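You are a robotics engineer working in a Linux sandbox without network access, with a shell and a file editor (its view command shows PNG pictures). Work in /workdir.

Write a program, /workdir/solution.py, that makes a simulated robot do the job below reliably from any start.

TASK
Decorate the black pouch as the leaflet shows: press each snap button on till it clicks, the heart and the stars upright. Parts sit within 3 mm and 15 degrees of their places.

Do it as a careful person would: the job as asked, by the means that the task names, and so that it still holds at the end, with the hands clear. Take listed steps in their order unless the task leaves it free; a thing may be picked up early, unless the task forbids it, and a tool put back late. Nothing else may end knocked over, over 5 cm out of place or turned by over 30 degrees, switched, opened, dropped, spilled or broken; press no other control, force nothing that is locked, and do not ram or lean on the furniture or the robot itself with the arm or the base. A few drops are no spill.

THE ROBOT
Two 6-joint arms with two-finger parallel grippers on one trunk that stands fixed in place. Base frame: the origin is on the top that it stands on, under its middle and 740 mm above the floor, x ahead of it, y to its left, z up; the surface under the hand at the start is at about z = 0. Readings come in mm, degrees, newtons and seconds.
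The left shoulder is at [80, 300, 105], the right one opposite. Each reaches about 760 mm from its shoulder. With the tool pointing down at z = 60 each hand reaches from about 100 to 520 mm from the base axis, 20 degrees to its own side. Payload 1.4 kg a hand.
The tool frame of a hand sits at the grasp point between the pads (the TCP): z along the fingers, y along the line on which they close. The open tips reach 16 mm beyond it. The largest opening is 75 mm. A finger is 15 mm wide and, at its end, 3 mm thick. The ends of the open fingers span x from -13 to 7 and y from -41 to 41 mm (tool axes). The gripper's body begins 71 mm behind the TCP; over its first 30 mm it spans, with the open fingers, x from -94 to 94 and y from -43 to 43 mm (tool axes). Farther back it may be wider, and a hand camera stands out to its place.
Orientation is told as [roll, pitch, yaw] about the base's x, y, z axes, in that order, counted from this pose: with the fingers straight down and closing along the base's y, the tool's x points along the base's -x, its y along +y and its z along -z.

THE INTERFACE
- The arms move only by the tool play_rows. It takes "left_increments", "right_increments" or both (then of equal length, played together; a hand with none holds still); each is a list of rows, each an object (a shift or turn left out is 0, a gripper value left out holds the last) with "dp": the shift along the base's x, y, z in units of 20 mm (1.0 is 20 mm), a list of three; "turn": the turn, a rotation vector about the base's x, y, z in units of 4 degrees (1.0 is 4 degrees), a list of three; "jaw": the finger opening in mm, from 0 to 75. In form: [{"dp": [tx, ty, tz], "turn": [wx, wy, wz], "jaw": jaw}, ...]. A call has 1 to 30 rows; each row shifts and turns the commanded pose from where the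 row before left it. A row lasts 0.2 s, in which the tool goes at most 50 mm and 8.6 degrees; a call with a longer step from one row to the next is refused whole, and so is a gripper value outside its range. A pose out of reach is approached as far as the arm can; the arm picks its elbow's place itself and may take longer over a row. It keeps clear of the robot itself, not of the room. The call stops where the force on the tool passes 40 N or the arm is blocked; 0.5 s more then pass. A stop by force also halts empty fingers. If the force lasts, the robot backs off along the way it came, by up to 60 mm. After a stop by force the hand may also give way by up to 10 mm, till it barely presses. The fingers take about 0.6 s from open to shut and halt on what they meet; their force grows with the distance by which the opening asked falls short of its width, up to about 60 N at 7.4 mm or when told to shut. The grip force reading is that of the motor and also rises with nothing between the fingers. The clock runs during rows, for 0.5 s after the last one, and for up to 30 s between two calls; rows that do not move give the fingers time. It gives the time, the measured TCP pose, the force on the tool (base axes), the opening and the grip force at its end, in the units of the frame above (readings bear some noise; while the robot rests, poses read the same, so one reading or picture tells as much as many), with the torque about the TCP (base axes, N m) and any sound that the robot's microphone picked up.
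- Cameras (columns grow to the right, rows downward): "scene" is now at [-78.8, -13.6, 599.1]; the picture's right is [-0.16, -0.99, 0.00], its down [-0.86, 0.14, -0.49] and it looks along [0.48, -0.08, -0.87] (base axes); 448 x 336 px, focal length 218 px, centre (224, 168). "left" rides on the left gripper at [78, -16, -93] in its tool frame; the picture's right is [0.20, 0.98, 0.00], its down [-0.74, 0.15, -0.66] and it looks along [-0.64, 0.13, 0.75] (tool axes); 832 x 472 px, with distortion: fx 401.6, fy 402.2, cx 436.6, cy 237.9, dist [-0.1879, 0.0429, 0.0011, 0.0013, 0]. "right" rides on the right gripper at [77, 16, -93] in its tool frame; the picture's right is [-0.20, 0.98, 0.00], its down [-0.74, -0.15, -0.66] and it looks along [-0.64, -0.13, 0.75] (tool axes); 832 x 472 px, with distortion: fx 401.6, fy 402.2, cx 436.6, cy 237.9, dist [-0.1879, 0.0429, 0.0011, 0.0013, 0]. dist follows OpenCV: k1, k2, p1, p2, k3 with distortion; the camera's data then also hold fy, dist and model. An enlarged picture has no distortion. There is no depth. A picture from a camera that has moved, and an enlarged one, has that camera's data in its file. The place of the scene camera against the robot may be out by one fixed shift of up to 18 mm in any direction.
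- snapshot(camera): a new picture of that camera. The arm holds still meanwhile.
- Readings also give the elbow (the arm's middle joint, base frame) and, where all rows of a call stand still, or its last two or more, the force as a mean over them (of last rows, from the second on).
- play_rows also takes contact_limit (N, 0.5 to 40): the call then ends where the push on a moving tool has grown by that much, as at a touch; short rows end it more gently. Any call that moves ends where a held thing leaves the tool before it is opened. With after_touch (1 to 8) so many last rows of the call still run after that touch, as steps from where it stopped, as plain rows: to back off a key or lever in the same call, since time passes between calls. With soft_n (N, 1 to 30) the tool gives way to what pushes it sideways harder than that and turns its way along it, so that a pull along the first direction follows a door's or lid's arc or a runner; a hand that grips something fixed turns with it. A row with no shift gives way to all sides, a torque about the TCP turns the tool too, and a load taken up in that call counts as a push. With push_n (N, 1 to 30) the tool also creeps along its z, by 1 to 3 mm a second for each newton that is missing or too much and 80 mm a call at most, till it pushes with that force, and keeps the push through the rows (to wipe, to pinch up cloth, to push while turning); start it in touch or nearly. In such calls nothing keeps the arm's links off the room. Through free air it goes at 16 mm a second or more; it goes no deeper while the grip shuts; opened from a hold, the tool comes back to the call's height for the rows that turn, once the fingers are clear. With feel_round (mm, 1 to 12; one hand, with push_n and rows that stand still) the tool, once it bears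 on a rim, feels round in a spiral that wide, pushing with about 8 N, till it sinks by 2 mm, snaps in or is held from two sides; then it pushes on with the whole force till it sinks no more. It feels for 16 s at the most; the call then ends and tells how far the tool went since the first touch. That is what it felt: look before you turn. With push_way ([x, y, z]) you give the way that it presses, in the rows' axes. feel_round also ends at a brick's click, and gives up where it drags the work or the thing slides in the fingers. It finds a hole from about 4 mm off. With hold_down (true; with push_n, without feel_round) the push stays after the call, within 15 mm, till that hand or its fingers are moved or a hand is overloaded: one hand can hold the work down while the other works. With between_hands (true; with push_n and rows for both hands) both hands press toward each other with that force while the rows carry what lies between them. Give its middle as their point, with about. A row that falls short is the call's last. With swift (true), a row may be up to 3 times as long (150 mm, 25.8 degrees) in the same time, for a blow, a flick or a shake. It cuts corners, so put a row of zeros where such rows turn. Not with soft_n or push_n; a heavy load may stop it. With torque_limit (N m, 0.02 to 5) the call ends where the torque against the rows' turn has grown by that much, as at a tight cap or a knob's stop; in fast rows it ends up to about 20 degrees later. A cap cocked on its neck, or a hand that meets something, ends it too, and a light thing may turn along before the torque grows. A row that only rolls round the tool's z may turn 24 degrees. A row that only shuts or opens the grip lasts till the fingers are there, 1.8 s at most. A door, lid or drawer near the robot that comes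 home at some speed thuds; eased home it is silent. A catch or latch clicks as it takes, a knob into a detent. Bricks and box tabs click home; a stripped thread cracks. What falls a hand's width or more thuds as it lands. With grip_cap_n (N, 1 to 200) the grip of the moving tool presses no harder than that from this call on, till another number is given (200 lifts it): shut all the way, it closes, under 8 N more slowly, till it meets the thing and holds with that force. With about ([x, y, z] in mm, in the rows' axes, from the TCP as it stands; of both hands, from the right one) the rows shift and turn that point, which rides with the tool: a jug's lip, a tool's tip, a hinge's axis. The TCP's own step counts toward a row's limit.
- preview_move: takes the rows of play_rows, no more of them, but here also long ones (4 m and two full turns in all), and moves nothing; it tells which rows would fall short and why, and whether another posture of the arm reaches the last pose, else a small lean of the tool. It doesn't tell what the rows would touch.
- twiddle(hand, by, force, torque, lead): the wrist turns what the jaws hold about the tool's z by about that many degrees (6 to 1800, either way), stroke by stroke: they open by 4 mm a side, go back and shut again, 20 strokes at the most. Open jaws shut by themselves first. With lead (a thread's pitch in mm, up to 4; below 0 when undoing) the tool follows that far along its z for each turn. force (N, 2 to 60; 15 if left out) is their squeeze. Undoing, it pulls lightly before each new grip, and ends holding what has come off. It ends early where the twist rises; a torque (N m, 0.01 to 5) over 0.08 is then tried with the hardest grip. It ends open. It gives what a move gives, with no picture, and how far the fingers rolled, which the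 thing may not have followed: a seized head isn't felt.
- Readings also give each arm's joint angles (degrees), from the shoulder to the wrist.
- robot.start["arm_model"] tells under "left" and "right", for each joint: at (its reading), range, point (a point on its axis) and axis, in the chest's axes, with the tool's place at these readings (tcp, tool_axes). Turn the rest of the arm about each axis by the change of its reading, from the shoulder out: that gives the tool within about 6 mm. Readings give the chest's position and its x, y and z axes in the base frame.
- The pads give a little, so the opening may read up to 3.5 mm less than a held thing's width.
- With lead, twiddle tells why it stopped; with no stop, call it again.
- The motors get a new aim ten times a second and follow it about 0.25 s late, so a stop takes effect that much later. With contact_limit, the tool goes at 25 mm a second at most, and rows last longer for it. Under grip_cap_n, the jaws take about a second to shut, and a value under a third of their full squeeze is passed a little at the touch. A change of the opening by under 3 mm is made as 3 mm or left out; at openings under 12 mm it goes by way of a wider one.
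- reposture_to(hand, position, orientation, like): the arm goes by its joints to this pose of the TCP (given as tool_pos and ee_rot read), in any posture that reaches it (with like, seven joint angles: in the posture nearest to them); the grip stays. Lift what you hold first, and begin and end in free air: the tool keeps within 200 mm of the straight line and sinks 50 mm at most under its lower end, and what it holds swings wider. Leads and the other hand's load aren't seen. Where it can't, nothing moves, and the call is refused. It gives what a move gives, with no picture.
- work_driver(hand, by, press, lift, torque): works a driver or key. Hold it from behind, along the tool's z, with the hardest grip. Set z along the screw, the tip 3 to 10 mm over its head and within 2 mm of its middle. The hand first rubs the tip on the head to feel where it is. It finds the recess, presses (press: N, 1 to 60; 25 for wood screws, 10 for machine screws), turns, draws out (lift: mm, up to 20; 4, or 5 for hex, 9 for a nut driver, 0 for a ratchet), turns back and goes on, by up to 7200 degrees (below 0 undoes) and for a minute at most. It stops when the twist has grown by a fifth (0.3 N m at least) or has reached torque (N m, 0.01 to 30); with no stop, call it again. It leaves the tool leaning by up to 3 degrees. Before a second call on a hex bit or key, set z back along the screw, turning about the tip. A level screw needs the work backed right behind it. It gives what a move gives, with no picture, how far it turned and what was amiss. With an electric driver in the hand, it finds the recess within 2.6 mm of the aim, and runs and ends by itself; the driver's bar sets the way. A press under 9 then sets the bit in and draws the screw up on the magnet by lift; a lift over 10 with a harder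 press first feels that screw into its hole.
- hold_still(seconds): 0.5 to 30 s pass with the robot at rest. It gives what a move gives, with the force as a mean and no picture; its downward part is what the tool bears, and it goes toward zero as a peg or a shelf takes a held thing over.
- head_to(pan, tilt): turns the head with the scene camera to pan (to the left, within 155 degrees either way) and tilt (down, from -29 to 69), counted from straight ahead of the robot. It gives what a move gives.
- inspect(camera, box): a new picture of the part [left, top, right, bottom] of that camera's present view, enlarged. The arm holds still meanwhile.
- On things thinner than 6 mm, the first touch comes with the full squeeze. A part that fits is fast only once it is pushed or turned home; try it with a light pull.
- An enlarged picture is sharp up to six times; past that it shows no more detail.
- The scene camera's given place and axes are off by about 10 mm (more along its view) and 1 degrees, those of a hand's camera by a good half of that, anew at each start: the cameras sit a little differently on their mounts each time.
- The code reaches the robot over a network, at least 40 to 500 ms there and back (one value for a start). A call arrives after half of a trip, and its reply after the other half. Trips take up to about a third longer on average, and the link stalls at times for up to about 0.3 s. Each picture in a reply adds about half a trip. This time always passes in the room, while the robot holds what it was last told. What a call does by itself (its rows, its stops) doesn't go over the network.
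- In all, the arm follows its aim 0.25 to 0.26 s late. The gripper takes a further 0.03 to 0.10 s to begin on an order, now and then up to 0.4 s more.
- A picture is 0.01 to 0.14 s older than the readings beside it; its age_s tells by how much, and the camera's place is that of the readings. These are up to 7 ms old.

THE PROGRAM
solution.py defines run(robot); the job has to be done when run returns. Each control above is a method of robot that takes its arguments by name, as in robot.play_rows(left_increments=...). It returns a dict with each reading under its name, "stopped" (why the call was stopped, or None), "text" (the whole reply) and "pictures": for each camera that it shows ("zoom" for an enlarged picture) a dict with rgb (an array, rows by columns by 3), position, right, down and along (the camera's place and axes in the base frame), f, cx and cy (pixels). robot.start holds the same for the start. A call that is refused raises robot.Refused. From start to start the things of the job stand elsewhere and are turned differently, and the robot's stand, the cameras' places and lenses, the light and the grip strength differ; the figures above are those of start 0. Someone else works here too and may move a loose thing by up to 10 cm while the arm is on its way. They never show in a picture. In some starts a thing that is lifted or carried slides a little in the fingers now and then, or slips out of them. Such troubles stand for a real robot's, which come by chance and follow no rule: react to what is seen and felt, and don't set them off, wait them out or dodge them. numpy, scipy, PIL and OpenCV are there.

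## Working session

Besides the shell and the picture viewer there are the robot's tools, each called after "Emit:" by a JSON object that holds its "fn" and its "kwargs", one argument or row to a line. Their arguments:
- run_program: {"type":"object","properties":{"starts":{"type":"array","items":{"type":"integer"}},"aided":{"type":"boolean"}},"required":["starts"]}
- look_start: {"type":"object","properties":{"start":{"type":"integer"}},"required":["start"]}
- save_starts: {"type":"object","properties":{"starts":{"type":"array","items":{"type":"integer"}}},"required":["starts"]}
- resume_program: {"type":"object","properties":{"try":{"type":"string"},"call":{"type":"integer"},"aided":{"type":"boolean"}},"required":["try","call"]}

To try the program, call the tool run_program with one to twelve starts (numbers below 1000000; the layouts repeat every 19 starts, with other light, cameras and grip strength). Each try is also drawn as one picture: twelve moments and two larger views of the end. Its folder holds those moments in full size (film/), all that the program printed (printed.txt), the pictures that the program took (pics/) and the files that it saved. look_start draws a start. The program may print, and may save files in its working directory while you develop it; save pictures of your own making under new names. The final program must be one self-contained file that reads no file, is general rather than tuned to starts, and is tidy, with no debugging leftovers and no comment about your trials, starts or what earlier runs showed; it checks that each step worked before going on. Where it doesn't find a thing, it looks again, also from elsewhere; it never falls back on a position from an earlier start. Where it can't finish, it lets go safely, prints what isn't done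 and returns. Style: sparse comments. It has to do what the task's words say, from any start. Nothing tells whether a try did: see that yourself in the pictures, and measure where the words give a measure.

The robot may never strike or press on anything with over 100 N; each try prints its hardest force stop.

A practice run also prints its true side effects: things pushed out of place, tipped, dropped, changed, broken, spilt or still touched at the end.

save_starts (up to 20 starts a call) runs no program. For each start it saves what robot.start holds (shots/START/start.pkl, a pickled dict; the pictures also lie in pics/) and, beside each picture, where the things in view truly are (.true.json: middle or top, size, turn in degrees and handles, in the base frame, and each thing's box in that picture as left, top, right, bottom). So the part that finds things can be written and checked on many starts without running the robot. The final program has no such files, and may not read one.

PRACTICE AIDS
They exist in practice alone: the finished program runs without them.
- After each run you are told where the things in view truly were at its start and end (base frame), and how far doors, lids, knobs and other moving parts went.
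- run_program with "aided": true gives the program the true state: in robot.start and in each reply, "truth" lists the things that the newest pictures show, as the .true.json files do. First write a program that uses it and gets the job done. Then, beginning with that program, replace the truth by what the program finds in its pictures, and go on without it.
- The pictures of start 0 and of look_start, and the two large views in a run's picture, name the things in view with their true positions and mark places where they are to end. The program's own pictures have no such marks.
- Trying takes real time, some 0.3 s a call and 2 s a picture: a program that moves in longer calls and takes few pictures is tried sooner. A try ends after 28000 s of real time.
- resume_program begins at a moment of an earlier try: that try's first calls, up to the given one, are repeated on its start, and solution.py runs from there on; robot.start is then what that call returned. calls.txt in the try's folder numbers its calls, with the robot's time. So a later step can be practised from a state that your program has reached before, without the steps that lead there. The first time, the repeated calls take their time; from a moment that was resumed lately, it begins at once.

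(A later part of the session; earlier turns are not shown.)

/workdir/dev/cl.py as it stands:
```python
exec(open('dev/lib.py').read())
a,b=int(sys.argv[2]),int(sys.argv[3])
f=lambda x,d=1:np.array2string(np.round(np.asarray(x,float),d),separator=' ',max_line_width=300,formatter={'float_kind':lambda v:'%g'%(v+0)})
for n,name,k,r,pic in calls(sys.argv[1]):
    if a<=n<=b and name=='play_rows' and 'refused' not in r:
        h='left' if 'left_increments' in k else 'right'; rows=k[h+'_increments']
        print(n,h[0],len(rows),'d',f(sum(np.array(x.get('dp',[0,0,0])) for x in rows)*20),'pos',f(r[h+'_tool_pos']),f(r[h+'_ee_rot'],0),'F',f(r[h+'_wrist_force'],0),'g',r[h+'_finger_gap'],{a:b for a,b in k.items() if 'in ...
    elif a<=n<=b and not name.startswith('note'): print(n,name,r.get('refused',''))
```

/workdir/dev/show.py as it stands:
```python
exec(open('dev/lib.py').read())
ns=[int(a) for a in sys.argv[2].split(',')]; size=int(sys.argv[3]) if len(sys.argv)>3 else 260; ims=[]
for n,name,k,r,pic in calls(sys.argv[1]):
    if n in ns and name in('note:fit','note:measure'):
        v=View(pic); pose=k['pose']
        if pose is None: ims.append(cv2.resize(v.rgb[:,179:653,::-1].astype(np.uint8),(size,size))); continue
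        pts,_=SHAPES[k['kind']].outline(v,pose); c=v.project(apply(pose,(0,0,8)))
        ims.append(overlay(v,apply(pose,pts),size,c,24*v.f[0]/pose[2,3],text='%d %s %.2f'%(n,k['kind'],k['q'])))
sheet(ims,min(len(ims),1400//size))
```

View /workdir/pics/a.png

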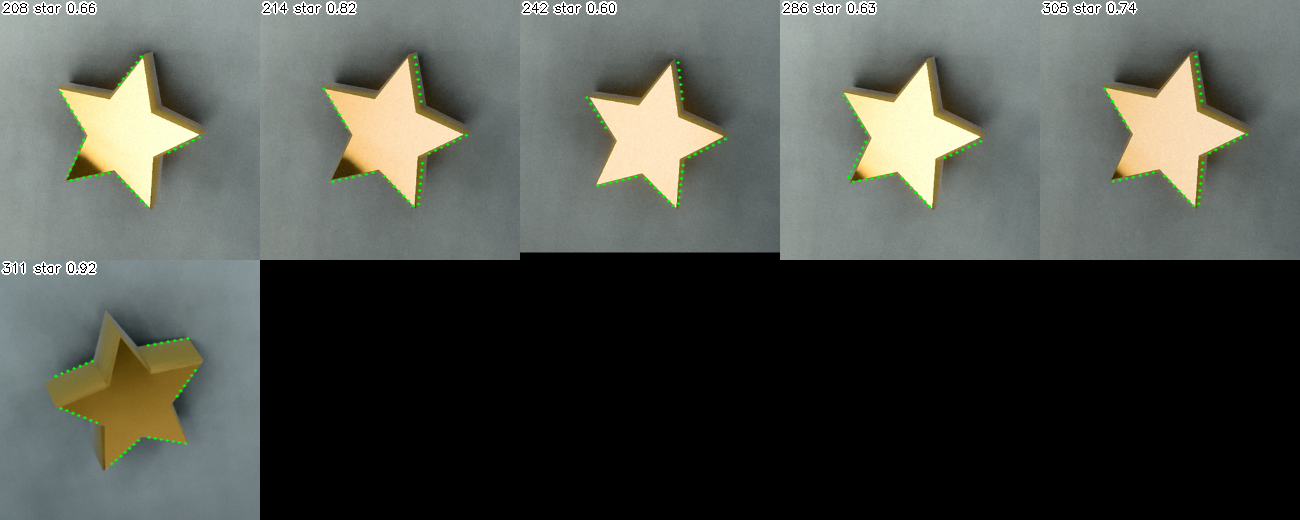

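```bash
cd /workdir && python dev/rep.py runs/028_start26 30 300 measure,grasp,fit,shut,relay,setback,push | cut -c1-130 | grep -v "measure . star 0.[345]" ; python dev/cl.py runs/028_start26 515 536 | cut -c1-190; python dev/show.py runs/028_start26 171,184,186,189,199,205,247,251,262 230
```

```text
35 measure r heart 0.91 ('[473.2 -142.3 -5.7]', 15)
35 grasp r 27.1 tilt 9 q [22 27 98 32 -1 1]
39 fit 0.9 d [-2.1 2.3 -2.5] [-1.2 -2.9 0] at [-6.6 1.6 29.2] gap 39.9
43 fit 0.91 d [-0.5 -1.6 0.5] [0.5 0 0.6] at [-3.8 -1.8 14.4] gap 39.9
46 shut [-0.4 -1.7 0.3] 26.1
48 fit 0.94 d [0.4 -0.5 -0.3] [1.5 1 -0.7] at [-4.2 -0.3 13.8] gap 26.1
48 relay heart r cost -1.9 lean 10 -> 0 [155 10 0]
51 fit 0.92 d [-0.4 0 0.5] [-0.7 -0.3 -0.6] at [-4.5 -0.4 14.3] gap 26.1
59 measure r heart 0.92 ('[153.8 7.6 -1.1]', 21)
59 grasp r 7.4 tilt 18 q [73 21 105 53 -3 -21]
63 fit 0.89 d [0 -2.7 -1.8] [6.9 0.1 3.4] at [-7.4 -0.9 26.3] gap 39.9
70 fit 0.84 d [-0.2 3.2 0] [-7.7 -0.6 -4.6] at [-7.1 2.7 13.3] gap 39.6
76 fit 0.9 d [1.8 2.1 -1.3] [-1.7 1.5 -0.6] at [-4.2 2.4 9.4] gap 39.6
82 shut [1.7 2 -1] 26.4
84 fit 0.92 d [2.2 -1 -2.6] [-7.5 3.8 -0.6] at [-3.7 0.7 6.6] gap 26.4
84 relay heart r cost -1.7 lean 16 -> 0 [155 10 0]
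87 fit 0.87 d [-0.8 -0.2 0.7] [0.2 -1.1 -0.1] at [-4.4 0.6 7.4] gap 26.4
95 measure r heart 0.94 ('[155.5 10.6 1.1]', 10)
95 grasp l 4.5 tilt 9 q [-82 8 121 49 0 -95]
101 measure l heart 0.94 ('[161.1 6 1.9]', 12)
101 grasp l 2.7 tilt 9 q [-82 13 116 53 3 -93]
105 fit 0.93 d [2 0.5 0.4] [-1.8 4.1 -0.5] at [8.9 1 28.8] gap 39.9
112 fit 0.93 d [1.1 0.2 -0.2] [-0.2 0.3 -0.4] at [7.9 -0.5 11.6] gap 39.9
118 shut [0.5 -0.5 1.1] 26.1
120 fit 0.95 d [0.7 1 -2.7] [-13.2 -1.7 -4.2] at [9.2 -0.7 8.9] gap 26.1
120 relay heart l cost -2.4 lean 15 -> 0 [155 10 0]
123 fit 0.97 d [-0.4 0.1 0.6] [-0.4 -0.2 -0.2] at [8.8 -0.6 9.6] gap 25.7
131 measure l heart 0.93 ('[151.2 9.6 0.9]', 16)
131 grasp l 2.6 tilt 9 q [-60 19 109 55 -7 61]
135 fit 0.93 d [-2 -1.2 -1.1] [0.5 0.7 0.6] at [5.2 -0.8 29.3] gap 39.9
138 fit 0.93 d [-0.5 0.1 -0.4] [-0.1 0.8 -0.3] at [6.9 0.7 10.9] gap 39.9
140 shut [-0.7 0.7 0] 25.7
142 fit 0.97 d [0 0.1 -0.6] [-2.1 -0.6 -0.4] at [6.7 -0.2 10.3] gap 25.7
148 fit 0.97 d [-0.2 0.2 0.3] [-0.5 0.2 -0.1] at [6.5 -0.1 10.7] gap 25.7
153 push 14 -4.5 [1 1 13] SNAP
158 fit 0.93 d [0.1 0.1 0] [0 -1.2 -0.1] at [2.1 -2.4 19.7] gap 34.0
171 measure l star 0.8 ('[275.1 308.3 19.4]', 90)
171 grasp l 48.4 tilt 60 q [-30 10 128 59 26 -50]
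174 fit 0.87 d [-1.2 2 -0.8] [4.7 -1.7 3.3] at [-2.9 2.8 32.8] gap 39.6
177 fit 0.75 d [-1.3 1.5 3.5] [-5.4 -4.3 -3.8] at [-1.9 1.5 17.9] gap 39.6
180 fit 0.76 d [-0.2 0.2 0.6] [2 -5.5 0.8] at [-1.4 0.4 15.1] gap 39.6
184 shut [1.1 0.9 1] 25.4
186 fit 0.68 d [-0.8 -4.4 1.1] [1.3 -0.4 1.7] at [-2.6 -4.7 15.1] gap 25.4
186 relay star l cost 4.3 lean 54 -> 13 [156 12 1]
189 fit 0.59 d [-1.7 3.7 1.7] [2.8 -3.7 1.4] at [-4 -0.9 16.4] gap 25.4
189 setback 1 the star button has slipped
199 measure l star 0.85 ('[158.9 -5.7 17.1]', 90)
199 grasp r 58.8 tilt 52 q [63 -3 134 21 26 38]
205 measure r star 0.89 ('[148.1 12.2 17.6]', 91)
205 grasp l 58.5 tilt 52 q [-73 -11 142 12 -1 0]
211 measure l star 0.85 ('[153 10.4 17.5]', 90)
211 grasp r 58.8 tilt 52 q [63 -3 134 21 26 37]
217 measure r star 0.88 ('[147.8 12.1 17.6]', 91)
217 setback 1 the star button isn't where it was
220 measure r star 0.88 ('[148.6 12.3 17.7]', 91)
220 grasp l 58.5 tilt 52 q [-72 -11 142 12 -1 0]
226 measure l star 0.86 ('[152.8 10.2 17.1]', 90)
226 grasp r 58.8 tilt 52 q [63 -3 134 21 26 37]
232 measure r star 0.91 ('[153.2 -4.6 18.1]', 89)
232 grasp l 58.5 tilt 52 q [-72 -11 142 12 -1 1]
238 measure l star 0.85 ('[152.5 10.1 17.5]', 90)
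238 setback 1 the star button isn't where it was
244 measure r star 0.91 ('[147.8 11.9 17.9]', 91)
244 grasp r 66.3 tilt 68 q [81 40 79 81 -8 25]
247 fit 0.71 d [1.8 -2.1 -2.6] [-3.5 -9.2 -1.2] at [1.7 -1.5 30.4] gap 39.6
247 setback 1 the star button doesn't lie as it did
251 measure r star 0.89 ('[149.3 12 17.6]', 91)
251 grasp r 69.4 tilt 52 q [64 -5 136 19 26 36]
255 fit 1.0 d [1.8 -3.1 7.2] [0.5 1 -0.4] at [3.8 -3.1 39] gap 39.6
262 fit 1.0 d [1 0.7 -2.3] [0 -1 0.1] at [5 0.4 11.8] gap 39.6
266 fit 1.0 d [-0.5 1.4 0.2] [-0.2 0 -0.1] at [3.8 1.1 14.5] gap 39.6
271 shut [0.1 1 0.6] 25.4
273 fit 1.0 d [-0.6 1.6 0.1] [-0.8 0.3 2.7] at [2.9 0.5 13.8] gap 25.4
273 relay star r cost 4.4 lean 52 -> 11 [155 -61 1]
276 fit 1.0 d [0.5 -0.1 -0.5] [0.9 0.8 1] at [3.3 0.5 13.2] gap 25.4
284 measure r star 0.93 ('[155.7 -63.8 -0.4]', 3)
284 grasp l 15.6 tilt 0 q [-75 40 76 67 0 2]
290 measure l star 0.95 ('[161.1 -70.2 2.1]', 2)
290 grasp l 14.1 tilt 0 q [-74 37 79 62 0 2]
293 fit 0.95 d [-0.4 1.5 0.3] [-0.3 0.2 -0.5] at [5.1 0 30.5] gap 40.6
299 fit 1.0 d [0.1 -1.4 -0.8] [0.6 1 0.3] at [5.2 -0.8 9.3] gap 40.6
515 l 19 d [58.4 46.1 -3.2] pos [449.1 350.4 62] [5 2 116] F [0 0 0] g 74.9    
516 snapshot 
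517 inspect 
518 l 23 d [-10.8 -7 -5.1] pos [438.4 345.1 54.6] [-6 -23 -12] F [1 0 0] g 32.7    
519 l 6 d [0.9 -2.1 -25.6] pos [440.2 343.1 33.2] [-6 -24 -13] F [1 0 0] g 32.7    
520 l 2 d [-0.9 -0.1 -4.2] pos [438.8 342.5 27.8] [-6 -23 -13] F [0 0 0] g 32.7    
521 inspect 
522 l 3 d [6.9 -1.3 -14.3] pos [445.5 342.1 14.1] [-5 -25 -13] F [1 0 1] g 32.7    
523 l 2 d [1.3 -1.2 -2.8] pos [446.6 340.8 12.2] [-5 -25 -13] F [-2 1 2] g 32.7    
524 l 2 d [0.2 0.1 -0.9] pos [447.5 341.1 11.9] [-6 -25 -12] F [-1 0 1] g 32.7    
525 l 2 d [-0.7 -0.2 -0.6] pos [447.6 340.5 12.3] [-6 -25 -12] F [0 0 3] g 32.7    
526 l 2 d [-0.8 0.4 -1] pos [447.6 340.8 12.3] [-6 -25 -13] F [0 0 2] g 32.7    
527 l 2 d [-0.8 0.1 -1] pos [447.4 341.4 12.1] [-6 -25 -13] F [0 1 4] g 32.7    
528 inspect 
529 l 1 d [-0.1 -0.2 0] pos [447.3 341.7 12.2] [-6 -25 -12] F [0 0 3] g 32.7    
530 l 1 d [-0.1 -0.2 0] pos [447.4 341.3 12.1] [-6 -25 -13] F [-1 0 3] g 32.7    
531 l 1 d [-0.1 -0.2 0] pos [447.3 341 12.1] [-6 -25 -12] F [0 2 3] g 32.7    
532 l 2 d [0 0 0] pos [447.5 341.2 13.4] [-6 -26 -12] F [-1 -1 0] g 18.5  stopped in row 1 (left hand): the force on the tool passed i  
533 l 2 d [0 0 0] pos [447.5 341.3 13.4] [-6 -26 -12] F [0 -1 0] g 18.5    
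534 l 3 d [-9.1 2.5 17.6] pos [437.9 343.8 27.2] [-6 -25 -12] F [0 0 -2] g 18.5    
535 l 6 d [0.3 0.1 29.3] pos [436.6 344.1 54.8] [-6 -25 -12] F [-1 1 0] g 18.5    
536 l 10 d [-6.6 39.9 9.5] pos [430.7 382.6 70.1] [-2 4 18] F [-2 0 0] g 18.5    
```

View /workdir/pics/a.png

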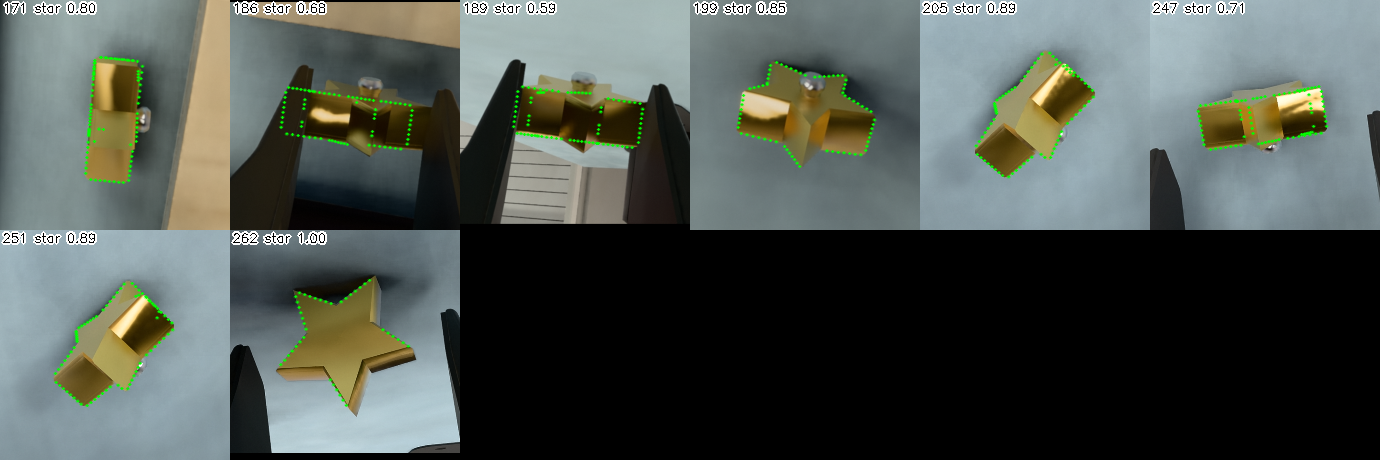

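```bash
cd /workdir && wc -l src/*
```

```text
  259 src/a_geom.py
   68 src/c_finger.py
  286 src/d_button.py
  167 src/e_pouch.py
  142 src/f_room.py
  322 src/g_arm.py
   83 src/h_plan.py
  674 src/i_job.py
 2001 total
```

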